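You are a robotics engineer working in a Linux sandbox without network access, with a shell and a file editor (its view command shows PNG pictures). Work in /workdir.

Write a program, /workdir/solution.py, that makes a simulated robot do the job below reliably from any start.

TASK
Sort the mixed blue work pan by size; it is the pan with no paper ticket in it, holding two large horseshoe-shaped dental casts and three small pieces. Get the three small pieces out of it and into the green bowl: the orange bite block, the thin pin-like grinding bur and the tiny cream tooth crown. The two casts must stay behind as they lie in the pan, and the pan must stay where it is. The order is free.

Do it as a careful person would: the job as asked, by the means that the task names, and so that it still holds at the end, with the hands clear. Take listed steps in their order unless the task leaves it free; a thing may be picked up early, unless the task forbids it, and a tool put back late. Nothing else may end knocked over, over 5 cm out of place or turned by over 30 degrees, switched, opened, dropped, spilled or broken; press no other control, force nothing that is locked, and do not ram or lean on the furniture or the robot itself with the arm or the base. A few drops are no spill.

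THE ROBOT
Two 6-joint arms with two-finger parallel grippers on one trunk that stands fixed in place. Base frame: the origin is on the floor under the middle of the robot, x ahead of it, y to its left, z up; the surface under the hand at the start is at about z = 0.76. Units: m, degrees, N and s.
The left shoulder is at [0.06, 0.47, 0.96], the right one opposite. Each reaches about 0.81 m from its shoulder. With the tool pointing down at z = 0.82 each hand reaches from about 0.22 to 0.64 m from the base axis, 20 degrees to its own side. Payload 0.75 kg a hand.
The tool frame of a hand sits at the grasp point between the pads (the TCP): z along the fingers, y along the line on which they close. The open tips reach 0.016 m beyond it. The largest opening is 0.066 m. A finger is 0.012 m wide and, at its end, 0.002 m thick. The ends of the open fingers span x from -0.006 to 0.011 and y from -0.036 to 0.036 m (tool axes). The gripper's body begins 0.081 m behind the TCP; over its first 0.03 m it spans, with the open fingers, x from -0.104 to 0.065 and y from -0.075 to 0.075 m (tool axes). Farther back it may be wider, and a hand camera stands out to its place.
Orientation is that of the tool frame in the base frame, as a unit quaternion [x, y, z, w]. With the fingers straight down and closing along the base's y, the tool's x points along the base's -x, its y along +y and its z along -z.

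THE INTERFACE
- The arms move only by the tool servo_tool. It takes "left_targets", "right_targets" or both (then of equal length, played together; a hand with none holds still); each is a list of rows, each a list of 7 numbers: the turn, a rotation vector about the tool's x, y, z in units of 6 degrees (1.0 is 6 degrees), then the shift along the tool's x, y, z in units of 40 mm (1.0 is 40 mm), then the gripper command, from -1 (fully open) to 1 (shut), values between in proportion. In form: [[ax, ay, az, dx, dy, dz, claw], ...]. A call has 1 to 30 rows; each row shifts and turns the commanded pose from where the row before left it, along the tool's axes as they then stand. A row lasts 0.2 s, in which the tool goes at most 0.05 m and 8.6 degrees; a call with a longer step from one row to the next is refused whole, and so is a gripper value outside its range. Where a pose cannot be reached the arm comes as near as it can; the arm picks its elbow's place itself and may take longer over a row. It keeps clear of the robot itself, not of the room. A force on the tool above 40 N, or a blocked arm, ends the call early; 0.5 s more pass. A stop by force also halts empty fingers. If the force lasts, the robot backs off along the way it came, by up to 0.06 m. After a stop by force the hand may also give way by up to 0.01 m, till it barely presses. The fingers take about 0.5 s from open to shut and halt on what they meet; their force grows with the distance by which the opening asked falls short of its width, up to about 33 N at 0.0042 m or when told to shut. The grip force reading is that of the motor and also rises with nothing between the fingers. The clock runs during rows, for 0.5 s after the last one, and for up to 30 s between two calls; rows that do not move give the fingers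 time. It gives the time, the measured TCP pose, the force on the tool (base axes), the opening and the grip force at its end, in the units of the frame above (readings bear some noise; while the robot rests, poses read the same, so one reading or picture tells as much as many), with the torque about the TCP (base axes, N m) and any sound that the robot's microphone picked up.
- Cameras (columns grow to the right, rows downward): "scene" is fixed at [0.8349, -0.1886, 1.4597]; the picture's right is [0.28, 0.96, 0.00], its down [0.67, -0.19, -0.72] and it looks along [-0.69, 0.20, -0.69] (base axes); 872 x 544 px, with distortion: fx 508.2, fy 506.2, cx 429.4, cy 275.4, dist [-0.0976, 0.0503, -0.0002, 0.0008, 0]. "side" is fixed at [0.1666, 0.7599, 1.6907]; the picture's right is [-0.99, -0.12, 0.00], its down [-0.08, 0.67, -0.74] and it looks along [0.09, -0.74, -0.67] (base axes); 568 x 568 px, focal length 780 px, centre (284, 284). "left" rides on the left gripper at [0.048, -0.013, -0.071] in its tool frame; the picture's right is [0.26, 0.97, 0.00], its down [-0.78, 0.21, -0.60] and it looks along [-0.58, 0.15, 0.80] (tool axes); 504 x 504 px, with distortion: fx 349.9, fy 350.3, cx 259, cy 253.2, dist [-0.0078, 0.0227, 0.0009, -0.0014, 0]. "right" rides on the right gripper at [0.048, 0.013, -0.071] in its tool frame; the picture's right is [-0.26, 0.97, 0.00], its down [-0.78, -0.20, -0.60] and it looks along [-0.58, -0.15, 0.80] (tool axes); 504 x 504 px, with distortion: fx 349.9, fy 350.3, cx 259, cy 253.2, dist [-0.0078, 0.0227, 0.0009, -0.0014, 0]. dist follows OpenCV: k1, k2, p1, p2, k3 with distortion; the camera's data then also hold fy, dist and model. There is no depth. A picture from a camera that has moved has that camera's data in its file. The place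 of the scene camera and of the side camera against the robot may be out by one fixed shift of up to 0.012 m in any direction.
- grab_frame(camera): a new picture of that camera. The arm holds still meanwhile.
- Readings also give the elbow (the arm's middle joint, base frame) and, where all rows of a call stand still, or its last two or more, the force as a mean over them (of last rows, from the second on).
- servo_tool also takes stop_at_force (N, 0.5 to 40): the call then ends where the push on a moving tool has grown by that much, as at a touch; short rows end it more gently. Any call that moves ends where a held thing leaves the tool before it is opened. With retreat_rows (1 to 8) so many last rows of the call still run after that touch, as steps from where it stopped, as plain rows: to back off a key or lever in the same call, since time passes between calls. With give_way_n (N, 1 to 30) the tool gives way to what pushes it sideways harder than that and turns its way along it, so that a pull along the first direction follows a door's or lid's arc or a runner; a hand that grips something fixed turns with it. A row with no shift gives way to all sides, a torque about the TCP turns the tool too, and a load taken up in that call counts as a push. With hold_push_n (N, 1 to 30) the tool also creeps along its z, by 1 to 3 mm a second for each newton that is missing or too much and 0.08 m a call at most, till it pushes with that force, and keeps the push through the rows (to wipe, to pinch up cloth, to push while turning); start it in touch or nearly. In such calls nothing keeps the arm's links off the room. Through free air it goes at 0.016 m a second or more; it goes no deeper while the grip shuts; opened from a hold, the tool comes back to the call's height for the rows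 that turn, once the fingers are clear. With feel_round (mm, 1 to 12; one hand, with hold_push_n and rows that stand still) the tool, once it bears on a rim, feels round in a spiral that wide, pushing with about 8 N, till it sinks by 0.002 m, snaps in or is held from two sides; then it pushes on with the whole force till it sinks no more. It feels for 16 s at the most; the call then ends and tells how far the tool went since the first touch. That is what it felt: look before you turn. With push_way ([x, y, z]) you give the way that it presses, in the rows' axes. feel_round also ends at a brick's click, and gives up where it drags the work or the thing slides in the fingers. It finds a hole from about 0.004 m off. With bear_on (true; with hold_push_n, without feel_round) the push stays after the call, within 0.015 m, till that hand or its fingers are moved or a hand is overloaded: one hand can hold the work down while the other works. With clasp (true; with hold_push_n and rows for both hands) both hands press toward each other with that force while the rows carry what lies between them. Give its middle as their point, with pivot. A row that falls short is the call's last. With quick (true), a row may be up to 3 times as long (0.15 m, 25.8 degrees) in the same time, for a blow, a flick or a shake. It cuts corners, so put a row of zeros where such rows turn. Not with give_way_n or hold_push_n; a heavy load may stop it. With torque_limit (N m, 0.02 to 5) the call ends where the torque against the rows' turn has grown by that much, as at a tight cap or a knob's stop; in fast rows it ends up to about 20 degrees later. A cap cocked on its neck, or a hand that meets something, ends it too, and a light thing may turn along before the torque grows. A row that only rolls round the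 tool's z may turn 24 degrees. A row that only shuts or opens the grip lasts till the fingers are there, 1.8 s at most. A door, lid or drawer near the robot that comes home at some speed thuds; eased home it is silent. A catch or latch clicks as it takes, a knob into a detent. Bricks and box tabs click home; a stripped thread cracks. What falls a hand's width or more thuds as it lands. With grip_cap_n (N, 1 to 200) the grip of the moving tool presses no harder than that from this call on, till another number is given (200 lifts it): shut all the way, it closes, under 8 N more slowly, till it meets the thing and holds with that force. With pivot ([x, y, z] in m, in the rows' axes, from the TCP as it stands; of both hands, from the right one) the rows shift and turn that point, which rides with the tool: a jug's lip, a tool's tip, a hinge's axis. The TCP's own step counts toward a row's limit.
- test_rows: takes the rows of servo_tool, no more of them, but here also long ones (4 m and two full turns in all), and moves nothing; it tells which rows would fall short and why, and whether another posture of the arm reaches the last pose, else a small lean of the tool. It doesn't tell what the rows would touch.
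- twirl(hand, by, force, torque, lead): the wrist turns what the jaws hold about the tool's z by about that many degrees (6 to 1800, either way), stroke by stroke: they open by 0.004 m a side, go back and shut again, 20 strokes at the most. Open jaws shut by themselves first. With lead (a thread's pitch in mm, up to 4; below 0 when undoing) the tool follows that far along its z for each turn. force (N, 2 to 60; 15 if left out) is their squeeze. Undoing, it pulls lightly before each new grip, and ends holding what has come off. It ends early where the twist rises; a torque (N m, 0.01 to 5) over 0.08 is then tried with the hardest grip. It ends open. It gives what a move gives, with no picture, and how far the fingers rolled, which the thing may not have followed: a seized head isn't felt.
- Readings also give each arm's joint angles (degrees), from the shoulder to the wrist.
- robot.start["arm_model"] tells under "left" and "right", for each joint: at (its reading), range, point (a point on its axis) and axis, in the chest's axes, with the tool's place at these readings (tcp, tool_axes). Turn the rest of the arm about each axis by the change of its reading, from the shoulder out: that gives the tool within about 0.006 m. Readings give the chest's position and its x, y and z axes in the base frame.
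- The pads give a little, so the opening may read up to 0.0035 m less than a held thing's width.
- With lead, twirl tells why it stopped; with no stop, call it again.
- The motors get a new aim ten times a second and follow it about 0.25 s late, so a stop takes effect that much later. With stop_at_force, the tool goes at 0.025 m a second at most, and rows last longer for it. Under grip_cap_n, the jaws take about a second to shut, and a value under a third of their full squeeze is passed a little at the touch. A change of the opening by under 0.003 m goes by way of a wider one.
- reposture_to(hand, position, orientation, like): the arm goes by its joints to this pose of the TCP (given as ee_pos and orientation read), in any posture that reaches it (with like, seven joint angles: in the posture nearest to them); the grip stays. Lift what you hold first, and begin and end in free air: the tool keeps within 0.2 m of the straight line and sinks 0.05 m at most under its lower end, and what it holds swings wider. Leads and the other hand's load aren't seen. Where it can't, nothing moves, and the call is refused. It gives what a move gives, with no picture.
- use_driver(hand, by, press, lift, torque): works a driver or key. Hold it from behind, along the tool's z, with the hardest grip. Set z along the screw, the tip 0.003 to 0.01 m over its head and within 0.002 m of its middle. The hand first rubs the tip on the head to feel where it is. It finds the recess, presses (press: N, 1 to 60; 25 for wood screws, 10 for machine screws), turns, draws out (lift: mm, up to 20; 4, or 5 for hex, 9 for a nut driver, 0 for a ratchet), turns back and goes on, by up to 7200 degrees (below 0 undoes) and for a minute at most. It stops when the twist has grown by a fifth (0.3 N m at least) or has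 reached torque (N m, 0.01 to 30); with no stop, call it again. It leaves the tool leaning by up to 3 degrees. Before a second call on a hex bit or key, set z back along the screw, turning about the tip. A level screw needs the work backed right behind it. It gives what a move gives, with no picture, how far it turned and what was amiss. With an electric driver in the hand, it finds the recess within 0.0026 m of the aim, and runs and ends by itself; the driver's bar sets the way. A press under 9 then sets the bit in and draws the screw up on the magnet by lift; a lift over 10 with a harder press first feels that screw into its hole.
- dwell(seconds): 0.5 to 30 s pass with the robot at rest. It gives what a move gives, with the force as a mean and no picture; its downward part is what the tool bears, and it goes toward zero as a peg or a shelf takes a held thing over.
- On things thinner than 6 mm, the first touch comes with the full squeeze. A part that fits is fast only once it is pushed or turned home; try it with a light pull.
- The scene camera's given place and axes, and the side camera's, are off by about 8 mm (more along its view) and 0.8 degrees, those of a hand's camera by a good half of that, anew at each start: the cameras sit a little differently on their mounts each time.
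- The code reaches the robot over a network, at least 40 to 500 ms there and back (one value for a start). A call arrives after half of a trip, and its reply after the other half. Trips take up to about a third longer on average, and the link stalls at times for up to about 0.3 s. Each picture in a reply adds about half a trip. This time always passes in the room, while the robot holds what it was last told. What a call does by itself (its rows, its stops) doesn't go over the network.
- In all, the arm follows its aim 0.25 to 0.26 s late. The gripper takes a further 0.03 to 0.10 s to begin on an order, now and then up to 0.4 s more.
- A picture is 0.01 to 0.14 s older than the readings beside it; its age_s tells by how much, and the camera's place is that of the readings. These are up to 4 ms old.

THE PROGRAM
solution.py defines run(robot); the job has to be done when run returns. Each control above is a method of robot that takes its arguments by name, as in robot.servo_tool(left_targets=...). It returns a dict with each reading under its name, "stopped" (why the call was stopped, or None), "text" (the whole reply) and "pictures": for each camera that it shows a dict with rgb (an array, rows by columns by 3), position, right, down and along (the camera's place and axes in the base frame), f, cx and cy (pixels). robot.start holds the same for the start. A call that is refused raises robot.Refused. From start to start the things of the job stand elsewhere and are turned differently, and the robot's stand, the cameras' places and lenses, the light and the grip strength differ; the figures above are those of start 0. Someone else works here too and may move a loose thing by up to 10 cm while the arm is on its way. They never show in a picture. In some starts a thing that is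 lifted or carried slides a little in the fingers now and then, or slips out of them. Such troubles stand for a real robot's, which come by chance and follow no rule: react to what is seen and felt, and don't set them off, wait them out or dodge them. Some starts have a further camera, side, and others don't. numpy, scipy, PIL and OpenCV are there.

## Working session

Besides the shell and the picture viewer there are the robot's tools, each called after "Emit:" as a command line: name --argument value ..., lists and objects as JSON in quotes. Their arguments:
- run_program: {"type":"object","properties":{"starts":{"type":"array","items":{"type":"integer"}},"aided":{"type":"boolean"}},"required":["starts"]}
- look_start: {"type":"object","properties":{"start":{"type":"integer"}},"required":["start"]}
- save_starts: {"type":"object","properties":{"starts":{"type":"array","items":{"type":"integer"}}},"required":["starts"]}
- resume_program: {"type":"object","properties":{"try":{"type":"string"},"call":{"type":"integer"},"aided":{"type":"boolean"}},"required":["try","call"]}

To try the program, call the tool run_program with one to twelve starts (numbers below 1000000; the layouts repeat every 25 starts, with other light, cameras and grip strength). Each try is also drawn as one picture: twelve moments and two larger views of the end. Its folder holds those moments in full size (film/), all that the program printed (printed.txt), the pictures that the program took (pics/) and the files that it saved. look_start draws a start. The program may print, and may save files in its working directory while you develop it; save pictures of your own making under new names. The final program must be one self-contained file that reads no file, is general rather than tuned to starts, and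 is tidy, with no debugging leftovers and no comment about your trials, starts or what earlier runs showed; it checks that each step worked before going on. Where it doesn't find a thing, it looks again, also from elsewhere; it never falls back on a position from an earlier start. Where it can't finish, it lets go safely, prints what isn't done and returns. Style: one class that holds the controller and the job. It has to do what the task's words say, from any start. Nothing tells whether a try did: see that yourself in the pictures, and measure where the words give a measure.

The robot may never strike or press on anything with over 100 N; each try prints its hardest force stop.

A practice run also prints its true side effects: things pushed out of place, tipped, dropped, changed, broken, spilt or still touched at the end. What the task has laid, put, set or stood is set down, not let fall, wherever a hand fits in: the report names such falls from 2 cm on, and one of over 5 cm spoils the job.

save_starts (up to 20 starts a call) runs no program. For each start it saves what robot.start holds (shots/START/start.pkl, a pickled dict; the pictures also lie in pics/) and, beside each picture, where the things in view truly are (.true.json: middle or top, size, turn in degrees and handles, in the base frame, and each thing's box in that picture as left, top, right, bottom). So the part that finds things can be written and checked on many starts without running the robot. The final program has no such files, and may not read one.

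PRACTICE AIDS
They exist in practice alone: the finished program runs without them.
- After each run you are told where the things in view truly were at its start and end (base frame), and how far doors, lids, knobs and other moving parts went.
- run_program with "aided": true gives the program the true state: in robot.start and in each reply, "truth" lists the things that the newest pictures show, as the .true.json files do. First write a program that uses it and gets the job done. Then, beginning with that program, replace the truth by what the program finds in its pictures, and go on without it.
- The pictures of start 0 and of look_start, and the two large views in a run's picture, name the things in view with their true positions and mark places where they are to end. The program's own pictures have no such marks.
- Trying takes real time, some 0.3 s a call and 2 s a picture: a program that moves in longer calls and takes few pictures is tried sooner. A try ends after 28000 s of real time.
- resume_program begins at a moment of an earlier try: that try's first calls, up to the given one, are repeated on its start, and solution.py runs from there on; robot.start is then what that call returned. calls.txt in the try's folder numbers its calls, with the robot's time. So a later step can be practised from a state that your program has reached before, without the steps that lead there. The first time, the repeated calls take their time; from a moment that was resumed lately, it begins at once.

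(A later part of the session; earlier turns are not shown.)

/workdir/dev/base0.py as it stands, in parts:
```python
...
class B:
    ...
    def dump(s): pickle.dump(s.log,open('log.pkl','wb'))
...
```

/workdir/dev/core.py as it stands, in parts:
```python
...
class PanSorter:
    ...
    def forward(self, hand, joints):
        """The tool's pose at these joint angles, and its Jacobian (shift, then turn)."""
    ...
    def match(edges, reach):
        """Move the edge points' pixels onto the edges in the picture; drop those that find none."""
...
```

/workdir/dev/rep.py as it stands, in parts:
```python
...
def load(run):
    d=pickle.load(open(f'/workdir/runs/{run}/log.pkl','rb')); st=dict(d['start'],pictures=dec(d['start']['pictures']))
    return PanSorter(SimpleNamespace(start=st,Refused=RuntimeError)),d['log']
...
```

```bash
cd /workdir; export OMP_NUM_THREADS=1; cat > dev/k3.py <<'E'
import pickle,numpy as np,collections
np.set_printoptions(precision=2,suppress=True,linewidth=200,floatmode='fixed',sign=' ')
R=[r for r in pickle.load(open('dev/lag.pkl','rb')) if not r['stopped']]
L=np.array([r['lag0'] for r in R]); W=np.array([r['way'] for r in R]); RL=np.array([r['runl'] for r in R]); st=np.array([r['st'] for r in R]); reach=np.array([r['reach'] for r in R])
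mv=np.array(['move' in r['stack'] for r in R])
print('pct',np.percentile(L,[0,.1,1,50,99,99.9,100],axis=0))
bad=[r for r in R if abs(r['lag0']).max()>3.2]
print(len(bad))
for r in bad[:40]: print(r['run'],r['i'],r['h'],'/'.join(r['stack'][-5:-2]),'st%.2f'%r['st'],r['lag0'],r['gap'])
for k in range(6):
    print('joint',k)
    for lo,hi in ((0,.5),(.5,.6),(.6,.7),(.7,.8),(.8,.88),(.88,.93),(.93,1)):
        s=mv&(st>lo)&(st<=hi)&(RL[:,k]>(3.5 if k==1 else 1.5)); o=''
        for w in (-1,1):
            x=L[s&(W[:,k]==w),k]
            o+=' | %+d n%4d '%(w,len(x))+(str(np.percentile(x,[2,25,50,75,98])) if len(x) else '')
        print('  %.2f'%hi,o)
E
python3 dev/k3.py
```

```text
pct [[-27.97 -14.41 -55.42 -89.86 -43.33 -54.17]
 [ -0.72  -3.33 -39.53 -20.80  -2.08  -1.78]
 [ -0.39  -2.74  -1.05  -0.73  -1.59  -0.85]
 [ -0.00   0.28   0.23  -0.03  -0.34  -0.01]
 [  0.48   1.31   1.81   1.03   0.67   1.30]
 [ 30.85  33.43  12.41   2.04  26.04  40.60]
 [ 84.35  36.46  37.88  39.23  37.59  92.65]]
81
012_start17 419 left rise/go/move st0.93 [ 0.01 -3.21  1.82 -0.13 -0.97  0.09] [-0.59  0.17 24.06]
012_start17 449 left rise/go/move st0.93 [ 0.18 -3.30  1.75 -0.28 -0.99  0.03] [-0.45 -0.86 25.55]
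012_start17 471 left pick/go/move st0.94 [ 0.07 -3.48  2.48 -0.19 -1.24 -0.09] [ 0.01 -1.51 23.18]
012_start17 489 left line_up/go/move st0.92 [-0.25 -3.22  2.06 -0.38 -0.40  0.03] [  2.82   2.58  22.30]
012_start17 505 left run/go/move st0.93 [-0.07 -3.37  2.06 -0.20 -1.02  0.05] [  0.19   1.30  24.24]
012_start17 506 left fly_to/go/move st0.92 [-0.27 -3.22  2.08 -0.16 -1.06 -0.63] [  1.60   2.82  22.52]
012_start17 549 left run/go/move st0.93 [-0.08 -3.36  2.37 -0.16 -0.87 -0.00] [  1.28   1.26  21.44]
012_start17 623 left pick/go/move st0.93 [-0.30 -3.57  1.75 -0.50 -0.71 -0.24] [  5.41   1.65  25.23]
012_start17 634 left run/go/move st0.91 [-0.17 -3.32  2.26 -0.34 -0.86  0.02] [  1.53   1.22  23.78]
014_start32 400 right pick/lower/creep st0.50 [-0.33  0.75  0.52  2.96  0.15 -3.25] [-2.43 -2.13 -4.88]
014_start32 411 right line_up/go/move st0.42 [-0.52  0.72  0.92 -3.50 -0.71  3.42] [-5.44 -3.71 -7.13]
014_start32 416 right line_up/lower/creep st0.45 [-0.31  0.62  0.47 -3.21 -0.40  2.98] [-3.30 -2.44 -5.15]
014_start32 417 right line_up/lower/creep st0.45 [-0.21  0.76  0.47 -4.45 -0.37  4.45] [-3.20 -2.06 -5.91]
014_start32 418 right line_up/lower/creep st0.45 [-0.21  0.69  0.46 -5.44 -0.32  5.69] [-2.23 -1.48 -4.96]
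014_start32 419 right line_up/lower/creep st0.45 [-0.21  0.67  0.56 -6.45 -0.48  6.11] [-2.37 -0.67 -4.94]
014_start32 420 right line_up/lower/creep st0.45 [-0.21  0.69  0.56 -5.96 -0.50  5.83] [-2.84 -0.82 -5.39]
014_start32 422 right pick/lower/creep st0.45 [-0.30  0.89  0.45 -6.29 -0.36  6.11] [-2.49 -1.40 -6.00]
014_start32 423 right pick/lower/creep st0.45 [-0.20  0.96  0.44 -6.01 -0.09  5.76] [-3.00 -1.98 -6.39]
014_start32 424 right pick/lower/creep st0.45 [-0.20  0.87  0.44 -4.94  0.07  4.92] [-3.16 -2.50 -5.98]
014_start32 425 right pick/lower/creep st0.45 [-0.20  0.85  0.54 -6.57  0.22  6.67] [-1.95 -2.18 -5.04]
014_start32 426 right pick/lower/creep st0.45 [-0.20  0.79  0.43 -3.62 -0.04  3.54] [-3.96 -2.77 -6.33]
014_start32 427 right pick/lower/creep st0.45 [-0.20  1.02  0.43 -5.49 -0.00  5.43] [-3.60 -2.03 -7.04]
014_start32 428 right pick/lower/creep st0.45 [-0.20  1.15  0.43 -6.46  0.03  6.12] [-3.36 -2.08 -7.46]
014_start32 429 right pick/lower/creep st0.45 [-0.30  1.29  0.53 -4.97 -0.05  4.75] [-4.61 -2.57 -8.71]
014_start32 430 right pick/lower/creep st0.45 [-0.30  1.42  0.43 -3.43 -0.00  3.34] [-5.67 -3.23 -9.92]
014_start32 431 right pick/lower/creep st0.46 [-0.20  1.55  0.52 -4.48  0.15  4.52] [ -6.22  -3.61 -11.12]
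014_start32 432 right pick/lower/creep st0.46 [-0.19  1.68  0.52 -3.74  0.20  3.70] [ -6.58  -4.07 -11.82]
014_start32 433 right run/run/pick st0.46 [-0.49  1.38  0.82 -5.44 -0.20  6.10] [ -7.38  -4.67 -11.02]
014_start32 434 right pick/go/move st0.43 [-0.02 -1.00  0.98 -3.77 -0.13  3.69] [-2.62 -0.95  3.27]
015_start53 162 left in_bowl/go/move st0.68 [ 2.49  3.71  1.84 -0.96  0.08  4.55] [-28.87   6.37 -46.75]
015_start53 163 left in_bowl/go/move st0.68 [ 3.41  5.06  2.37  0.11  0.64  4.38] [-39.44  10.47 -63.30]
015_start53 164 left in_bowl/go/move st0.68 [ 4.27  6.24  2.46  0.81  1.04  4.64] [-48.50  11.93 -75.24]
015_start53 183 left fly_to/go/move st0.61 [ 4.55  0.02  1.71  0.29 -1.45  3.30] [-43.29 -11.37  -9.70]
015_start53 185 left fly_to/go/move st0.60 [ 5.79  1.13  0.57  2.60 -1.34  0.68] [-51.62 -19.34 -13.33]
015_start53 187 left fly_to/go/move st0.60 [ 5.70  1.27  0.43  1.90 -1.43  3.01] [-50.77 -20.36 -13.24]
015_start53 192 left in_bowl/go/move st0.60 [ 5.21  3.70  0.65  2.99 -2.35  2.33] [-51.80 -11.00 -39.24]
015_start53 217 left fly_to/go/move st0.58 [ 3.13 -5.35  8.15 -5.25  4.18  7.85] [-28.00  26.69   6.47]
015_start53 218 left fly_to/go/move st0.55 [ 4.40 -5.51  9.86 -9.76  5.34 13.33] [-35.43  31.27   2.35]
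015_start53 219 left fly_to/go/move st0.55 [  5.01  -5.66  11.93 -15.49   7.09  18.07] [-41.78  36.71  -0.92]
015_start53 220 left fly_to/go/move st0.54 [  5.05  -5.38  13.37 -20.22   8.95  21.64] [-44.43  40.29  -4.45]
joint 0
  0.50  | -1 n 246 [-0.89 -0.35 -0.10  0.17  0.90] | +1 n  44 [-0.55 -0.18  0.03  0.16 12.19]
  0.60  | -1 n  39 [-0.55 -0.29 -0.16 -0.07  1.25] | +1 n  54 [-0.26 -0.01  0.18  0.35  4.97]
  0.70  | -1 n 197 [-0.48 -0.27 -0.17 -0.07  1.12] | +1 n 231 [-0.21  0.01  0.13  0.27  2.79]
  0.80  | -1 n  21 [-0.35 -0.31 -0.22 -0.14  0.05] | +1 n 193 [-0.30  0.00  0.10  0.22  2.74]
  0.88  | -1 n 152 [-0.40 -0.21 -0.12 -0.06  0.15] | +1 n 237 [-0.15  0.05  0.13  0.23  0.38]
  0.93  | -1 n 577 [-0.43 -0.21 -0.14 -0.07  0.11] | +1 n 459 [-0.21  0.06  0.15  0.23  0.45]
  1.00  | -1 n 131 [-0.39 -0.21 -0.14 -0.06  0.13] | +1 n  99 [-0.16  0.05  0.15  0.23  0.42]
joint 1
  0.50  | -1 n 273 [-1.25 -0.70 -0.41 -0.15  0.48] | +1 n  17 [ 0.27  0.49  0.71  0.72  0.91]
  0.60  | -1 n  62 [-1.87 -1.53 -1.37 -1.25  5.22] | +1 n  55 [  0.17   0.36   0.53   0.72  13.05]
  0.70  | -1 n 277 [-2.10 -1.78 -1.60 -1.42 -1.02] | +1 n 275 [ 0.16  0.34  0.45  0.62  1.01]
  0.80  | -1 n 205 [-2.70 -1.96 -1.78 -1.63 -1.13] | +1 n 148 [-0.10  0.41  0.63  0.83  1.38]
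  0.88  | -1 n 403 [-2.51 -2.13 -1.93 -1.74 -1.29] | +1 n 269 [-0.14  0.36  0.51  0.67  1.12]
  0.93  | -1 n 573 [-3.01 -2.51 -2.26 -1.96 -1.40] | +1 n 658 [-0.30  0.18  0.38  0.64  1.20]
  1.00  | -1 n 149 [-3.38 -2.61 -2.36 -2.11 -1.49] | +1 n 247 [-0.50  0.10  0.29  0.53  1.23]
joint 2
  0.50  | -1 n   6 [-0.93 -0.69 -0.45 -0.16 -0.04] | +1 n 288 [-0.35  0.05  0.27  0.46  0.98]
  0.60  | -1 n  14 [-0.54 -0.33 -0.14  0.18 15.46] | +1 n 110 [-0.00  0.38  0.53  0.79 14.77]
  0.70  | -1 n 359 [-0.84 -0.49 -0.30 -0.10  0.40] | +1 n 248 [-0.09  0.28  0.44  0.67  1.26]
  0.80  | -1 n 154 [-1.11 -0.60 -0.39 -0.17  0.38] | +1 n 211 [-0.25  0.22  0.39  0.65  1.22]
  0.88  | -1 n 345 [-1.23 -0.62 -0.36 -0.14  0.36] | +1 n 442 [-0.22  0.23  0.53  0.81  1.57]
  0.93  | -1 n 915 [-1.30 -0.57 -0.25  0.17  1.37] | +1 n 645 [-0.23  0.38  0.73  1.14  2.17]
  1.00  | -1 n 324 [-1.30 -0.45 -0.03  0.35  1.70] | +1 n  93 [-0.40  0.36  0.78  1.17  2.10]
joint 3
  0.50  | -1 n   9 [-3.17 -0.62 -0.38 -0.11 18.35] | +1 n  16 [-3.35 -0.63 -0.24  0.45  3.48]
  0.60  | -1 n  27 [-45.95 -17.86   0.09   0.34   0.91] | +1 n  24 [-0.85  0.16  0.34  0.67  1.41]
  0.70  | -1 n  98 [-1.04 -0.08  0.13  0.43  0.90] | +1 n 115 [-2.07  0.10  0.42  0.66  1.33]
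  0.80  | -1 n  47 [-15.57  -0.17  -0.03   0.13   0.49] | +1 n  28 [-0.58  0.11  0.26  0.40  0.97]
  0.88  | -1 n 116 [-0.67 -0.19  0.02  0.16  0.53] | +1 n  73 [-0.32  0.09  0.31  0.49  0.71]
  0.93  | -1 n 312 [-0.66 -0.38 -0.20 -0.03  0.30] | +1 n 318 [-0.38 -0.08  0.05  0.18  0.64]
  1.00  | -1 n  55 [-0.70 -0.33 -0.17  0.02  0.49] | +1 n  61 [-0.28 -0.11  0.04  0.16  0.46]
joint 4
  0.50  | -1 n  25 [-0.96 -0.45 -0.25 -0.03  1.25] | +1 n 253 [-0.42  0.14  0.38  0.59  1.02]
  0.60  | -1 n  80 [-0.97 -0.59 -0.33 -0.17  0.16] | +1 n  46 [-0.56 -0.19  0.13  0.62 34.66]
  0.70  | -1 n 276 [-1.17 -0.63 -0.41 -0.17  0.17] | +1 n 370 [-0.62 -0.17  0.06  0.23  0.67]
  0.80  | -1 n 215 [-0.99 -0.52 -0.30 -0.10  0.42] | +1 n 194 [-0.56 -0.11  0.15  0.39  1.16]
  0.88  | -1 n 366 [-1.41 -0.62 -0.39 -0.18  0.25] | +1 n 519 [-0.57 -0.14  0.08  0.27  0.76]
  0.93  | -1 n 648 [-1.57 -0.83 -0.56 -0.31  0.20] | +1 n1054 [-1.07 -0.34 -0.08  0.16  0.74]
  1.00  | -1 n 165 [-1.37 -0.85 -0.60 -0.36  0.24] | +1 n 291 [-1.15 -0.48 -0.18  0.08  0.60]
joint 5
  0.50  | -1 n 189 [-1.19 -0.20  0.05  0.39  2.00] | +1 n 100 [-0.84 -0.37  0.03  0.49  1.85]
  0.60  | -1 n  43 [-0.99 -0.65 -0.40 -0.13  1.36] | +1 n  57 [-0.80 -0.25  0.04  0.40 45.45]
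  0.70  | -1 n 162 [-1.05 -0.51 -0.36 -0.09  1.73] | +1 n 285 [-0.56 -0.18 -0.03  0.20  2.02]
  0.80  | -1 n  33 [-0.96 -0.33 -0.11  0.10  0.74] | +1 n 193 [-0.56 -0.12  0.05  0.25  4.78]
  0.88  | -1 n 172 [-0.64 -0.30 -0.14  0.02  0.46] | +1 n 266 [-0.39 -0.05  0.12  0.28  0.58]
  0.93  | -1 n 686 [-0.69 -0.34 -0.18 -0.04  0.28] | +1 n 688 [-0.31  0.00  0.18  0.34  0.67]
  1.00  | -1 n 129 [-0.64 -0.31 -0.15 -0.04  0.16] | +1 n 148 [-0.42 -0.01  0.15  0.33  0.62]
```

```bash
cd /workdir; export OMP_NUM_THREADS=1; cat > dev/k4.py <<'E'
import pickle,numpy as np,collections
np.set_printoptions(precision=2,suppress=True,linewidth=200,floatmode='fixed',sign=' ')
R=[r for r in pickle.load(open('dev/lag.pkl','rb')) if not r['stopped']]
bad=[r for r in R if abs(r['lag0']).max()>3.2]
print(collections.Counter(r['run'] for r in bad))
for r in bad[40::2]: print(r['run'],r['i'],r['h'],'/'.join(r['stack'][-5:-2]),'st%.2f'%r['st'],r['lag0'],r['gap'],r['q'].round())
good=[r for r in R if r['run'] not in('015_start53','014_start32') and 'move' in r['stack'] and abs(r['lag0']).max()<4]
L=np.array([r['lag0'] for r in good]); W=np.array([r['way'] for r in good]); RL=np.array([r['runl'] for r in good]); reach=np.array([r['reach'] for r in good]); st=np.array([r['st'] for r in good])
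key=np.array([r['run']+r['h'] for r in good])
for k in (1,2,4):
  for w in (-1,1):
    s=(W[:,k]==w)&(RL[:,k]>(3.5 if k==1 else 1.5))
    for nm,x in (('reach',reach),('st',st)):
        p=np.polyfit(x[s],L[s,k],1); print(k,w,nm,p,np.std(L[s,k]-np.polyval(p,x[s])).round(2),np.std(L[s,k]).round(2))
print('reach pct',np.percentile(reach,[1,10,50,90,99]))
# per-run centre and band in work poses
C=[]
for u in sorted(set(key)):
    s=(key==u)&(st>.6)
    if s.sum()<20: continue
    row=[]
    for k in range(6):
        m=[np.median(L[s&(W[:,k]==w)&(RL[:,k]>(3.5 if k==1 else 1.0)),k]) if (s&(W[:,k]==w)&(RL[:,k]>(3.5 if k==1 else 1.0))).sum()>1 else np.nan for w in(-1,1)]
        row.append(((m[0]+m[1])/2,(m[1]-m[0])/2))
    C.append(row)
C=np.array(C); print(len(C)); print('centre\n',np.nanpercentile(C[...,0],[0,5,50,95,100],axis=0)); print('band\n',np.nanpercentile(C[...,1],[0,5,50,95,100],axis=0))
E
python3 dev/k4.py
```

```text
Counter({'015_start53': 46, '014_start32': 20, '012_start17': 9, '018_start81': 4, '019_start53': 1, '019_start61': 1})
015_start53 221 left fly_to/go/move st0.54 [  5.34  -4.96  15.08 -24.56  11.05  25.02] [-48.33  44.89  -8.61] [  74.00   14.00  125.00 -121.00   16.00  175.00]
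015_start53 223 left in_bowl/go/move st0.54 [  5.23   5.90  16.50 -38.28  21.83  40.52] [-53.51  49.28 -56.17] [  74.00   16.00  125.00 -119.00   16.00  174.00]
015_start53 225 left in_bowl/go/move st0.55 [  4.98  11.75  18.05 -43.68  32.33  45.74] [-56.31  53.32 -72.55] [  75.00   17.00  125.00 -121.00   16.00  176.00]
015_start53 230 left rise/go/move st0.56 [  4.13   6.81  24.07 -69.05  33.15  70.32] [-58.47  62.44 -62.30] [ 74.00  12.00 122.00 -97.00  13.00 152.00]
015_start53 232 left rise/go/move st0.54 [  4.21  10.07  22.58 -63.94  34.94  65.43] [-57.39  60.65 -68.20] [  75.00   13.00  124.00 -102.00   14.00  157.00]
015_start53 234 left fly_to/go/move st0.93 [  0.43 -11.39  36.34  36.36 -33.08 -38.88] [-65.95  26.03 -44.63] [49.00 50.00 52.00 -2.00 45.00 36.00]
015_start53 237 left park/go/move st0.64 [  5.54  -6.61  32.11 -89.86 -16.55  92.65] [-59.91  69.80 -62.50] [ 75.00   9.00 110.00 -29.00  34.00  80.00]
015_start53 267 right put/go/move st0.73 [ 13.63  -2.98   3.03 -15.01   2.39  25.70] [-95.01  26.89  10.05] [ 60.00  24.00  97.00  -6.00  29.00 175.00]
015_start53 269 right put/go/move st0.72 [ 30.56   8.19  -7.15 -25.35  14.38  50.22] [-211.51   64.29  -38.07] [ 61.00  21.00  99.00  -5.00  27.00 175.00]
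015_start53 271 right put/go/move st0.70 [ 42.14  25.02 -33.69 -24.62  31.98  58.98] [-306.22  117.12  -59.88] [ 62.00  20.00 102.00  -5.00  26.00 175.00]
015_start53 274 right put/go/move st0.89 [ 30.96  36.46 -53.78   1.75  25.87  40.01] [-302.01  121.16  -80.98] [  69.00   39.00   65.00    1.00   77.00  152.00]
015_start53 276 right put/go/move st0.89 [ 30.84  36.46 -54.06   2.06  25.37  40.42] [-302.96  121.38  -81.08] [  69.00   40.00   64.00    2.00   78.00  152.00]
015_start53 279 right set_down/go/move st0.87 [ 30.91  35.69 -54.11   2.19  26.64  40.11] [-302.69  109.68  -83.93] [  69.00   43.00   69.00    1.00   69.00  130.00]
015_start53 281 right set_down/lower/creep st0.87 [ 30.95  35.45 -53.81   1.25  26.67  40.31] [-300.83  107.99  -84.53] [  69.00   44.00   69.00    2.00   67.00  130.00]
015_start53 283 right set_down/lower/creep st0.87 [ 30.94  35.21 -53.80   1.17  25.90  40.77] [-299.97  109.72  -82.53] [  69.00   44.00   69.00    3.00   67.00  130.00]
015_start53 285 right set_down/go/move st0.88 [ 31.04  34.07 -54.59   0.10  26.89  39.59] [-299.73  123.72  -60.30] [  69.00   42.00   67.00    1.00   71.00  130.00]
015_start53 288 right rise/go/move st0.89 [ 30.88  35.04 -55.04  -0.04  26.68  39.59] [-299.28  127.61  -60.40] [  70.00   39.00   65.00    1.00   76.00  130.00]
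015_start53 290 right park/go/move st0.44 [ 84.35  33.11 -28.51   4.28   2.29  91.01] [-353.89  140.71  -24.05] [ 40.00 -26.00 139.00   1.00  68.00  39.00]
018_start81 211 left go/move/move st0.92 [-0.15 -3.31  0.77  0.23 -0.51 -0.11] [ 4.98 -5.53 28.51] [ 53.00  53.00  58.00   2.00  70.00  31.00]
018_start81 214 left go/move/move st0.92 [-0.13 -3.61  0.57  0.29 -0.22 -0.09] [ 4.66 -4.87 31.74] [ 53.00  51.00  57.00   2.00  73.00  31.00]
019_start61 294 left rise/go/move st0.93 [ 0.20 -3.52  2.64 -0.07 -1.92 -0.03] [-1.08 -0.71 19.04] [ 47.00  46.00  52.00   6.00  86.00  41.00]
1 -1 reach [-5.10  0.53] 0.35 0.71
1 -1 st [-3.59  1.00] 0.37 0.71
1 1 reach [-0.95  0.92] 0.33 0.33
1 1 st [-0.56  0.92] 0.33 0.33
2 -1 reach [ 1.55 -1.01] 0.54 0.55
2 -1 st [ 0.93 -1.01] 0.54 0.55
2 1 reach [ 1.49 -0.10] 0.47 0.5
2 1 st [ 1.08 -0.26] 0.47 0.5
4 -1 reach [-1.38  0.20] 0.38 0.39
4 -1 st [-0.87  0.24] 0.38 0.39
4 1 reach [-1.39  0.66] 0.38 0.41
4 1 st [-0.97  0.79] 0.38 0.41
reach pct [ 0.20  0.37  0.53  0.56  0.58]
76
centre
 [[-0.19 -1.48 -0.36 -0.39 -1.11 -0.35]
 [-0.12 -1.10 -0.16 -0.22 -0.52 -0.31]
 [ 0.00 -0.73  0.12  0.09 -0.21 -0.03]
 [ 0.10 -0.43  0.50  0.63  0.07  0.14]
 [ 0.30 -0.18  1.39  0.68  0.32  0.90]]
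band
 [[-0.01  0.89  0.13 -0.07  0.10 -0.36]
 [ 0.08  0.99  0.29 -0.01  0.14  0.02]
 [ 0.14  1.19  0.39  0.11  0.22  0.15]
 [ 0.20  1.35  0.55  0.24  0.32  0.24]
 [ 0.25  1.44  0.63  0.32  0.34  0.32]]
```

```bash
cd /workdir; export OMP_NUM_THREADS=1; cat > dev/k5.py <<'E'
import sys,glob,re,collections; sys.path.insert(0,'dev')
from rep import *
j,log=load('015_start53')
for i in (161,162,163,220,266,267,269): print(i+1,log[i]['o'].get('text','')[:700].replace('\n',' | '),'\n')
print(log[162]['o'].keys())
E
python3 dev/k5.py; sed -n '/^15[5-9] /,/^170 /p' runs/015_start53/trace.txt | cut -c1-170 | head -30
```

```text
162 time_s: 312.8 | left_ee_pos: [0.323, -0.0207, 0.8667] | left_orientation: [0.039, 0.926, -0.306, 0.218] | left_ft_force: [8.4, 0.3, 20.5] | left_wrist_torque: [0.7, -0.37, -0.08] | left_grip_width: 0.0641 | left_grip_force: 0.0 | left_joint angles: [63.4, 26.6, 0.0, 103.1, -34.9, 7.8, 91.4] | left_elbow: [0.1409, 0.3022, 1.2004] | right_ee_pos: [0.2086, -0.3431, 0.9426] | right_orientation: [0.002, 1.0, 0.012, -0.005] | right_ft_force: [0.9, 1.0, -0.6] | right_wrist_torque: [0.03, 0.01, -0.03] | right_grip_width: 0.066 | right_grip_force: 0.0 | right_joint angles: [39.0, -27.3, 0.0, 139.1, 1.6, 67.8, 38.5] | right_elbow: [-0.0078, -0.5221, 1.2556] | left joints allow a turn about the tool's z of: [270.0, -80.0] | chest positio 

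163 time_s: 314.2 | left_ee_pos: [0.3214, -0.0221, 0.8671] | left_orientation: [0.036, 0.925, -0.31, 0.216] | left_ft_force: [11.7, -2.3, 25.1] | left_wrist_torque: [0.77, -0.7, -0.36] | left_grip_width: 0.0628 | left_grip_force: 0.0 | left_joint angles: [63.6, 26.6, 0.0, 103.1, -35.6, 7.5, 92.8] | left_elbow: [0.1417, 0.3033, 1.2041] | right_ee_pos: [0.2086, -0.3431, 0.9426] | right_orientation: [0.002, 1.0, 0.012, -0.005] | right_ft_force: [0.1, 0.6, -0.6] | right_wrist_torque: [-0.01, 0.01, -0.02] | right_grip_width: 0.066 | right_grip_force: 0.1 | right_joint angles: [39.0, -27.3, 0.0, 139.1, 1.6, 67.8, 38.5] | right_elbow: [-0.0078, -0.5221, 1.2556] | left joints allow a turn about the tool's z of: [190.0, -80.0] | chest posi 

164 time_s: 315.7 | left_ee_pos: [0.3209, -0.0223, 0.8669] | left_orientation: [0.031, 0.926, -0.31, 0.214] | left_ft_force: [11.8, 7.4, 29.2] | left_wrist_torque: [0.26, -0.81, -0.71] | left_grip_width: 0.0632 | left_grip_force: 0.1 | left_joint angles: [63.7, 26.6, 0.0, 103.1, -35.6, 7.5, 93.3] | left_elbow: [0.1417, 0.3033, 1.2041] | right_ee_pos: [0.2086, -0.3431, 0.9426] | right_orientation: [0.002, 1.0, 0.012, -0.005] | right_ft_force: [1.3, 0.7, -0.9] | right_wrist_torque: [-0.02, -0.02, -0.05] | right_grip_width: 0.066 | right_grip_force: 0.0 | right_joint angles: [39.0, -27.3, 0.0, 139.1, 1.6, 67.8, 38.5] | right_elbow: [-0.0078, -0.5221, 1.2556] | left joints allow a turn about the tool's z of: [180.0, -80.0] | chest pos 

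221 time_s: 430.9 | left_ee_pos: [0.2351, 0.0272, 0.8826] | left_orientation: [0.112, 0.898, -0.323, 0.278] | left_ft_force: [1.7, -12.0, -6.5] | left_wrist_torque: [-0.01, 0.02, 0.13] | left_grip_width: 0.0654 | left_grip_force: 0.1 | left_joint angles: [74.0, 14.0, 0.0, 125.1, -120.7, 15.7, 175.3] | left_elbow: [0.098, 0.3465, 1.2343] | left hand out of reach, approached as far as the arm can: row 2 (row 2: joint 6 at its end (1 is at the shoulder); short by 0.005 m and 2.0 degrees) | right_ee_pos: [0.2088, -0.3431, 0.9424] | right_orientation: [0.001, 1.0, 0.013, -0.004] | right_ft_force: [-0.1, 0.0, -0.5] | right_wrist_torque: [0.0, 0.0, -0.01] | right_grip_width: 0.066 | right_grip_force: 0.0 | right_joint angles: [38.9,  

267 time_s: 510.3 | left_ee_pos: [0.2117, 0.3439, 0.9428] | left_orientation: [0.019, 1.0, 0.015, 0.008] | left_ft_force: [1.5, -2.2, -1.0] | left_wrist_torque: [0.01, -0.02, 0.04] | left_grip_width: 0.0656 | left_grip_force: 0.0 | left_joint angles: [41.6, -26.2, 0.0, 138.4, -2.1, 68.3, 40.2] | left_elbow: [0.0003, 0.5226, 1.2557] | right_ee_pos: [0.333, -0.0122, 0.88] | right_orientation: [0.796, 0.547, 0.244, -0.09] | right_ft_force: [10.5, 15.7, -4.0] | right_wrist_torque: [-0.38, 0.24, -0.02] | right_grip_width: 0.0266 | right_grip_force: 16.1 | right_joint angles: [60.2, 24.1, 0.0, 97.4, -5.6, 28.4, 175.3] | right_elbow: [0.1527, -0.3151, 1.2086] | right hand out of reach, approached as far as the arm can: row 17 (row 17:  

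268 time_s: 511.7 | left_ee_pos: [0.2117, 0.3439, 0.9428] | left_orientation: [0.019, 1.0, 0.015, 0.008] | left_ft_force: [1.5, -1.1, -1.2] | left_wrist_torque: [-0.02, -0.03, 0.01] | left_grip_width: 0.0656 | left_grip_force: 0.0 | left_joint angles: [41.6, -26.3, 0.0, 138.4, -2.1, 68.3, 40.2] | left_elbow: [0.0003, 0.5226, 1.2557] | right_ee_pos: [0.3267, -0.0123, 0.8808] | right_orientation: [0.792, 0.55, 0.247, -0.095] | right_ft_force: [9.6, 15.5, -5.1] | right_wrist_torque: [0.02, -0.12, 0.08] | right_grip_width: 0.0266 | right_grip_force: 16.0 | right_joint angles: [60.7, 23.3, 0.0, 98.7, -5.4, 27.4, 175.2] | right_elbow: [0.1461, -0.3175, 1.2117] | right hand out of reach, approached as far as the arm can: row 4 (row 4:  

270 time_s: 514.8 | left_ee_pos: [0.2117, 0.3439, 0.9428] | left_orientation: [0.019, 1.0, 0.015, 0.008] | left_ft_force: [1.5, -1.4, -1.7] | left_wrist_torque: [-0.01, 0.0, 0.02] | left_grip_width: 0.0656 | left_grip_force: 0.0 | left_joint angles: [41.6, -26.3, 0.0, 138.4, -2.1, 68.3, 40.2] | left_elbow: [0.0003, 0.5226, 1.2557] | right_ee_pos: [0.3123, -0.0148, 0.8936] | right_orientation: [0.786, 0.553, 0.253, -0.106] | right_ft_force: [7.7, 15.7, -3.5] | right_wrist_torque: [-0.3, 0.07, -0.03] | right_grip_width: 0.0266 | right_grip_force: 15.8 | right_joint angles: [61.8, 20.3, 0.0, 101.4, -4.8, 26.5, 175.2] | right_elbow: [0.1357, -0.3278, 1.2196] | right hand out of reach, approached as far as the arm can: row 4 (row 4:  

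dict_keys(['stopped', 'text', 'time_s', 'left_ee_pos', 'left_orientation', 'left_ft_force', 'left_wrist_torque', 'left_grip_width', 'left_grip_force', 'left_joint angles', 'left_elbow', 'right_ee_pos', 'right_orientation', 'right_ft_force', 'right_wrist_torque', 'right_grip_width', 'right_grip_force', 'right_joint angles', 'right_elbow', "left joints allow a turn about the tool's z of", 'chest position', 'chest axes'])
155 297.8   look {'pan': (49, 52), 'bowl': (0, 0)}
155 297.8   sight bite block False False False err False
156 302.0   mv l search_pan/fly_to/go z104.9 err [-1.3  0.0 -0.1] rot7.2 F [-13  24   2] w 0.0657
157 302.0   look {'pan': (54, 56), 'bowl': (0, 0)}
157 302.0   sight bite block False False False err False
157 302.0 SEARCH_PAN left bite block -> False 
158 307.2   mv l in_bowl/fly_to/go z110.3 err [ 3.7  1.2  5.3] rot0.6 F [  8 -14  -3] w 0.0657
159 308.4   mv l in_bowl/fly_to/go z108.7 err [ 5.0 -0.3  3.7] rot0.9 F [-2 12  6] w 0.0657
160 309.7   mv l in_bowl/fly_to/go z105.3 err [-1.1 -0.6  0.3] rot0.4 F [ 1  0  3] w 0.0656
161 311.3   mv l in_bowl/go z96.8 err [14.2 -2.6 21.8] rot2.8 F [ 5 -6 14] w 0.0647
162 312.8   mv l in_bowl/go z96.5 err [13.5 -2.7 21.5] rot2.9 F [  8   0  20] w 0.0641
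163 314.2   mv l in_bowl/go z96.9 err [11.9 -4.2 21.9] rot3.0 F [12 -2 25] w 0.0628
164 315.7   mv l in_bowl/go z96.7 err [11.3 -4.4 21.7] rot2.8 F [ 12   7  29] w 0.0632
165 315.7 STOP stopped in row 4 (left hand): the force on the tool passed its limit at 48 N (the readings are from after the stop); the commanded pose is now the measured
165 317.2   mv l in_bowl/go z96.4 err [11.5 -4.5 21.4] rot2.9 F [ 0 -2 -1] w 0.0654
168 317.2   locate bowl True [-73.1  41.1] cpu 0.6
168 317.2 MOVED False bowl [-73.1  41.1]
168 317.2 SURVEY_BENCH ['bowl'] -> True 
168 317.2   look {'pan': (102, 108), 'bowl': (8, 8)}
168 317.2 IN_BOWL bite block left -> False 
170 317.2   locate pan True [ 0.0  0.0  0.0] cpu 1.2
```

```bash
cd /workdir; ls runs/023_start203; head -5 runs/023_start203/calls.txt | cut -c1-400; grep -n -i "203\|trap\|silent\|reset" dev/NOTES*.md | head
```

```text
calls.txt
film
film.png
pics
printed.txt
solution.py
1 3.1 s servo_tool
2 5.5 s servo_tool
3 7.9 s servo_tool
4 10.3 s servo_tool
5 10.4 s grab_frame
```

```bash
cd /workdir; export OMP_NUM_THREADS=1; cat > dev/k5.py <<'E'
import sys,glob,re,collections,pickle
C=collections.defaultdict(list); ex={}
for f in sorted(glob.glob('runs/*/log.pkl')):
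    d=pickle.load(open(f,'rb'))
    for i,e in enumerate(d['log']):
        if e['call']!='servo_tool': continue
        for l in e['o']['text'].split('\n'):
            if re.match(r'(time_s|left_|right_|chest)',l) or 'joints allow' in l: continue
            k=re.sub(r'-?\d+\.?\d*','#',l).replace('left','H').replace('right','H'); C[k].append((f[5:-8],i+1,bool(e['o']['stopped']))); ex[k]=(l,e['o']['stopped'])
for k,v in C.items(): print(len(v),sum(x[2] for x in v),dict(collections.Counter(x[0] for x in v).most_common(5)),'\n   ',ex[k][0][:420],'\n')
E
python3 dev/k5.py
```

```text
Traceback (most recent call last):
  File "/workdir/dev/k5.py", line 5, in <module>
    for i,e in enumerate(d['log']):
                         ~^^^^^^^
TypeError: list indices must be integers or slices, not str
```

```bash
cd /workdir; export OMP_NUM_THREADS=1; sed -i "s/    for i,e in enumerate(d\['log'\]):/    if not isinstance(d,dict): continue\n    for i,e in enumerate(d['log']):/" dev/k5.py; python3 dev/k5.py
```

```text
1 0 {'012_start11': 1} 
    heard: thud, thud 

8 8 {'012_start13': 1, '016_start53': 1, '018_start78': 1, '018_start81': 1, '019_start52': 1} 
    stopped in row 10 (right hand): the held thing left the tool; the commanded pose is now the measured one 

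854 10 {'019_start52': 667, '014_start32': 97, '015_start53': 90} 
    stops so far: 1, the hardest at 40 N 

9 9 {'015_start53': 7, '014_start32': 1, '019_start52': 1} 
    stopped in row 1 (right hand): the force on the tool passed its limit at 40 N (the readings are from after the stop); the commanded pose is now the measured one 

16 0 {'015_start53': 15, '020_start82': 1} 
    right hand out of reach, approached as far as the arm can: row 11 (row 11: joint 6 at its end (1 is at the shoulder); short by 0.007 m and 0.0 degrees) 

35 0 {'017_start76': 3, '018_start77': 3, '018_start78': 3, '017_start68': 2, '017_start77': 2} 
    heard: thud 
```

```bash
cd /workdir; export OMP_NUM_THREADS=1; cat > dev/k6.py <<'E'
import sys,pickle,numpy as np
np.set_printoptions(precision=2,suppress=True,linewidth=200,floatmode='fixed',sign=' ')
R=pickle.load(open('dev/lag.pkl','rb'))
for run in ('020_start82','015_start53'):
    log=pickle.load(open(f'runs/{run}/log.pkl','rb'))['log']
    for r in R:
        if r['run']==run:
            t=[l for l in log[r['i']-1]['o']['text'].split('\n') if 'out of reach' in l]
            if t: print(run,r['i'],'/'.join(r['stack'][-5:-2]),r['gap'],r['q'].round(),t[0][-110:])
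E
python3 dev/k6.py; grep -n -B3 -A3 "^ *$(python3 dev/k6.py | grep 020_start82 | cut -d' ' -f2) " runs/020_start82/trace.txt | cut -c1-170
```

```text
020_start82 132 go/move/move [-6.24  9.02 -1.52] [ 47.00  10.00 112.00  -2.00  56.00 175.00] r as the arm can: row 11 (row 11: joint 6 at its end (1 is at the shoulder); short by 0.007 m and 0.0 degrees)
015_start53 217 fly_to/go/move [-28.00  26.69   6.47] [  71.00   17.00  120.00 -126.00   14.00  176.00] r as the arm can: row 12 (row 12: joint 6 at its end (1 is at the shoulder); short by 0.013 m and 1.0 degrees)
015_start53 218 fly_to/go/move [-35.43  31.27   2.35] [  73.00   15.00  124.00 -119.00   15.00  175.00] far as the arm can: row 3 (row 3: joint 6 at its end (1 is at the shoulder); short by 0.011 m and 1.0 degrees)
015_start53 219 fly_to/go/move [-41.78  36.71  -0.92] [  74.00   14.00  124.00 -119.00   16.00  175.00] far as the arm can: row 2 (row 2: joint 6 at its end (1 is at the shoulder); short by 0.008 m and 2.0 degrees)
015_start53 220 fly_to/go/move [-44.43  40.29  -4.45] [  74.00   14.00  125.00 -120.00   16.00  175.00] far as the arm can: row 2 (row 2: joint 6 at its end (1 is at the shoulder); short by 0.007 m and 2.0 degrees)
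015_start53 221 fly_to/go/move [-48.33  44.89  -8.61] [  74.00   14.00  125.00 -121.00   16.00  175.00] far as the arm can: row 2 (row 2: joint 6 at its end (1 is at the shoulder); short by 0.005 m and 2.0 degrees)
015_start53 222 in_bowl/go/move [-51.12  48.66 -48.68] [  74.00   16.00  125.00 -120.00   16.00  175.00] far as the arm can: row 3 (row 3: joint 6 at its end (1 is at the shoulder); short by 0.013 m and 1.0 degrees)
015_start53 223 in_bowl/go/move [-53.51  49.28 -56.17] [  74.00   16.00  125.00 -119.00   16.00  174.00]  far as the arm can: row 3 (row 3: joint 6 at its end (1 is at the shoulder); short by 0.01 m and 2.0 degrees)
015_start53 224 in_bowl/go/move [-56.10  50.34 -63.89] [  75.00   17.00  125.00 -120.00   16.00  175.00] far as the arm can: row 2 (row 2: joint 6 at its end (1 is at the shoulder); short by 0.009 m and 2.0 degrees)
015_start53 225 in_bowl/go/move [-56.31  53.32 -72.55] [  75.00   17.00  125.00 -121.00   16.00  176.00] far as the arm can: row 2 (row 2: joint 6 at its end (1 is at the shoulder); short by 0.009 m and 2.0 degrees)
015_start53 226 in_bowl/go/move [-54.12  54.23 -79.51] [  74.00   17.00  125.00 -118.00   16.00  173.00] far as the arm can: row 2 (row 2: joint 6 at its end (1 is at the shoulder); short by 0.008 m and 2.0 degrees)
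015_start53 267 put/go/move [-95.01  26.89  10.05] [ 60.00  24.00  97.00  -6.00  29.00 175.00] ar as the arm can: row 17 (row 17: joint 6 at its end (1 is at the shoulder); short by 0.02 m and 1.0 degrees)
015_start53 268 put/go/move [-158.60   41.00  -18.22] [ 61.00  23.00  99.00  -5.00  27.00 175.00] far as the arm can: row 4 (row 4: joint 6 at its end (1 is at the shoulder); short by 0.016 m and 1.0 degrees)
015_start53 269 put/go/move [-211.51   64.29  -38.07] [ 61.00  21.00  99.00  -5.00  27.00 175.00] far as the arm can: row 4 (row 4: joint 6 at its end (1 is at the shoulder); short by 0.021 m and 1.0 degrees)
015_start53 270 put/go/move [-259.13   88.80  -48.99] [ 62.00  20.00 101.00  -5.00  27.00 175.00] far as the arm can: row 4 (row 4: joint 6 at its end (1 is at the shoulder); short by 0.019 m and 2.0 degrees)
015_start53 271 put/go/move [-306.22  117.12  -59.88] [ 62.00  20.00 102.00  -5.00  26.00 175.00] far as the arm can: row 3 (row 3: joint 6 at its end (1 is at the shoulder); short by 0.009 m and 1.0 degrees)
177-128 300.0   mv r pick/go z45.7 err [ 1.1  0.4 -0.3] rot0.5 F [ -1  -1 -10] w 0.0259
178-128 300.0 PICK bite block right -> True 
179-131 304.7 FAKESLIP False [-1.3 13.7 46.2]
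180:132 307.4   mv r put/go z104.9 err [ 5.4 -7.3 -0.1] rot0.6 F [ -9 -10  -1] w 0.0002
181:132 307.4 PUT bite block right -> False 
182:132 307.4 PUT_BACK right -> None 
183-134 307.4   locate pan True [ 0.0  0.0  0.0] cpu 1.0
184-134 307.4 SURVEY_BENCH ['pan'] -> True 
185-135 312.1   mv r search_pan/fly_to/go z106.3 err [ 0.8 -3.2  1.3] rot0.3 F [11  6 -3] w 0.0661
```

```bash
cd /workdir; export OMP_NUM_THREADS=1; cat > dev/k7.py <<'E'
import sys,pickle,collections; sys.path.insert(0,'dev')
from rep import *
np.set_printoptions(precision=2,suppress=True,linewidth=200,floatmode='fixed',sign=' ')
R=pickle.load(open('dev/lag.pkl','rb')); j,_=load('021_start102')
print({k:j.robot.start['arm_model']['left'][k] for k in ('range','at')}); print({k:j.robot.start['arm_model']['right'][k] for k in ('range','at')})
stopped=set(); good=[]
for r in R:
    u=r['run']+r['h']
    if r['stopped']: stopped.add(u)
    if u in stopped or r['run'] in('015_start53','014_start32','020_start82') or 'move' not in r['stack'] or r['n']==30: continue
    good.append(r)
J=np.array([j.forward(r['h'],np.radians(r['q']))[1][2] for r in good])
L=np.array([r['lag0'] for r in good]); W=np.array([r['way'] for r in good]); RL=np.array([r['runl'] for r in good]); st=np.array([r['st'] for r in good]); key=np.array([r['run']+r['h'] for r in good])
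pickle.dump((good,J),open('dev/lag2.pkl','wb'))
for k in range(6):
    s=(RL[:,k]>(3.2 if k==1 else 1.2))&(W[:,k]!=0); y=L[s,k]; w=W[s,k]; l=J[s,k]; o=np.ones_like(y)
    print('joint',k,s.sum(),'lever',np.percentile(l,[1,50,99]))
    for nm,X in (('const',[o,w]),('lever',[o,w,l,w*abs(l)]),('prop',[o,l,w*abs(l)]),('st',[o,w,st[s],w*st[s]])):
        X=np.array(X).T; p=np.linalg.lstsq(X,y,rcond=None)[0]; res=y-X@p; r2=res.copy(); off=[]
        for u in set(key[s]):
            m=key[s]==u; r2[m]-=res[m].mean()
            if m.sum()>10: off.append(res[m].mean())
        print('   ',nm,p,'sd %.2f within %.2f'%(res.std(),r2.std()),'max',np.percentile(res,[.2,99.8]),'offsets',np.percentile(off,[0,100]))
E
python3 dev/k7.py
```

```text
{'range': [[-175.0, 175.0], [-104.0, 70.0], [0.0, 0.0], [2.0, 178.0], [-175.0, 175.0], [-105.0, 126.0], [-175.0, 175.0]], 'at': [0.05, -3.87, 0.0, 99.09, 0.02, 85.4, 0.1]}
{'range': [[-175.0, 175.0], [-104.0, 70.0], [0.0, 0.0], [2.0, 178.0], [-175.0, 175.0], [-105.0, 126.0], [-175.0, 175.0]], 'at': [16.14, -22.04, 0.0, 96.57, 0.03, 105.61, 15.94]}
joint 0 2463 lever [-0.00  0.00  0.00]
    const [ 0.00  0.13] sd 0.18 within 0.16 max [-0.73  0.88] offsets [-0.22  0.16]
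    lever [ 0.00  0.13  0.00  0.00] sd 0.18 within 0.16 max [-0.73  0.88] offsets [-0.22  0.16]
    prop [-0.00  0.00  0.00] sd 0.22 within 0.21 max [-0.85  0.75] offsets [-0.25  0.18]
    st [-0.01  0.04  0.01  0.12] sd 0.18 within 0.16 max [-0.76  0.85] offsets [-0.22  0.16]
joint 1 3235 lever [-0.65 -0.52 -0.20]
    const [-0.70  1.12] sd 0.55 within 0.46 max [-1.44  2.08] offsets [-0.72  0.38]
    lever [ 0.64  0.27  2.82  1.88] sd 0.33 within 0.25 max [-0.89  1.04] offsets [-0.39  0.40]
    prop [ 0.52  2.60  2.39] sd 0.33 within 0.26 max [-0.94  0.99] offsets [-0.39  0.39]
    st [ 0.98 -0.00 -2.13  1.47] sd 0.33 within 0.24 max [-0.99  1.04] offsets [-0.43  0.41]
joint 2 3840 lever [-0.38 -0.29 -0.21]
    const [ 0.21  0.39] sd 0.53 within 0.40 max [-1.38  2.07] offsets [-0.49  1.10]
    lever [-0.23  0.41 -1.49 -0.06] sd 0.53 within 0.40 max [-1.44  2.02] offsets [-0.56  1.11]
    prop [-0.23 -1.51  1.33] sd 0.53 within 0.40 max [-1.41  2.02] offsets [-0.57  1.11]
    st [-0.68  0.39  1.08  0.05] sd 0.51 within 0.39 max [-1.45  1.95] offsets [-0.57  1.02]
joint 3 1203 lever [-0.09  0.01  0.11]
    const [ 0.05  0.12] sd 0.31 within 0.20 max [-0.81  1.06] offsets [-0.38  0.64]
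    lever [ 0.04  0.10  1.26  0.31] sd 0.31 within 0.20 max [-0.80  1.02] offsets [-0.38  0.63]
    prop [ 0.03  1.20  2.45] sd 0.32 within 0.22 max [-0.81  1.03] offsets [-0.40  0.64]
    st [ 1.19 -0.00 -1.34  0.15] sd 0.28 within 0.21 max [-1.05  0.73] offsets [-0.30  0.38]
joint 4 4020 lever [-0.10 -0.00  0.05]
    const [-0.26  0.24] sd 0.40 within 0.31 max [-1.57  1.01] offsets [-0.82  0.42]
    lever [-0.24  0.25  1.36 -0.88] sd 0.40 within 0.31 max [-1.58  1.01] offsets [-0.84  0.41]
    prop [-0.19  1.67  4.83] sd 0.44 within 0.36 max [-1.62  1.14] offsets [-0.88  0.40]
    st [ 0.54  0.26 -0.96 -0.03] sd 0.37 within 0.30 max [-1.50  1.02] offsets [-0.75  0.41]
joint 5 2827 lever [-0.00  0.00  0.00]
    const [-0.03  0.13] sd 0.30 within 0.26 max [-0.93  1.15] offsets [-0.31  0.20]
    lever [  -0.03    0.11   17.24 2568.58] sd 0.29 within 0.26 max [-0.95  1.13] offsets [-0.31  0.20]
    prop [  -0.02  452.02 8935.11] sd 0.31 within 0.27 max [-0.97  1.11] offsets [-0.29  0.20]
    st [-0.12 -0.17  0.11  0.37] sd 0.29 within 0.26 max [-0.93  1.13] offsets [-0.28  0.20]
```

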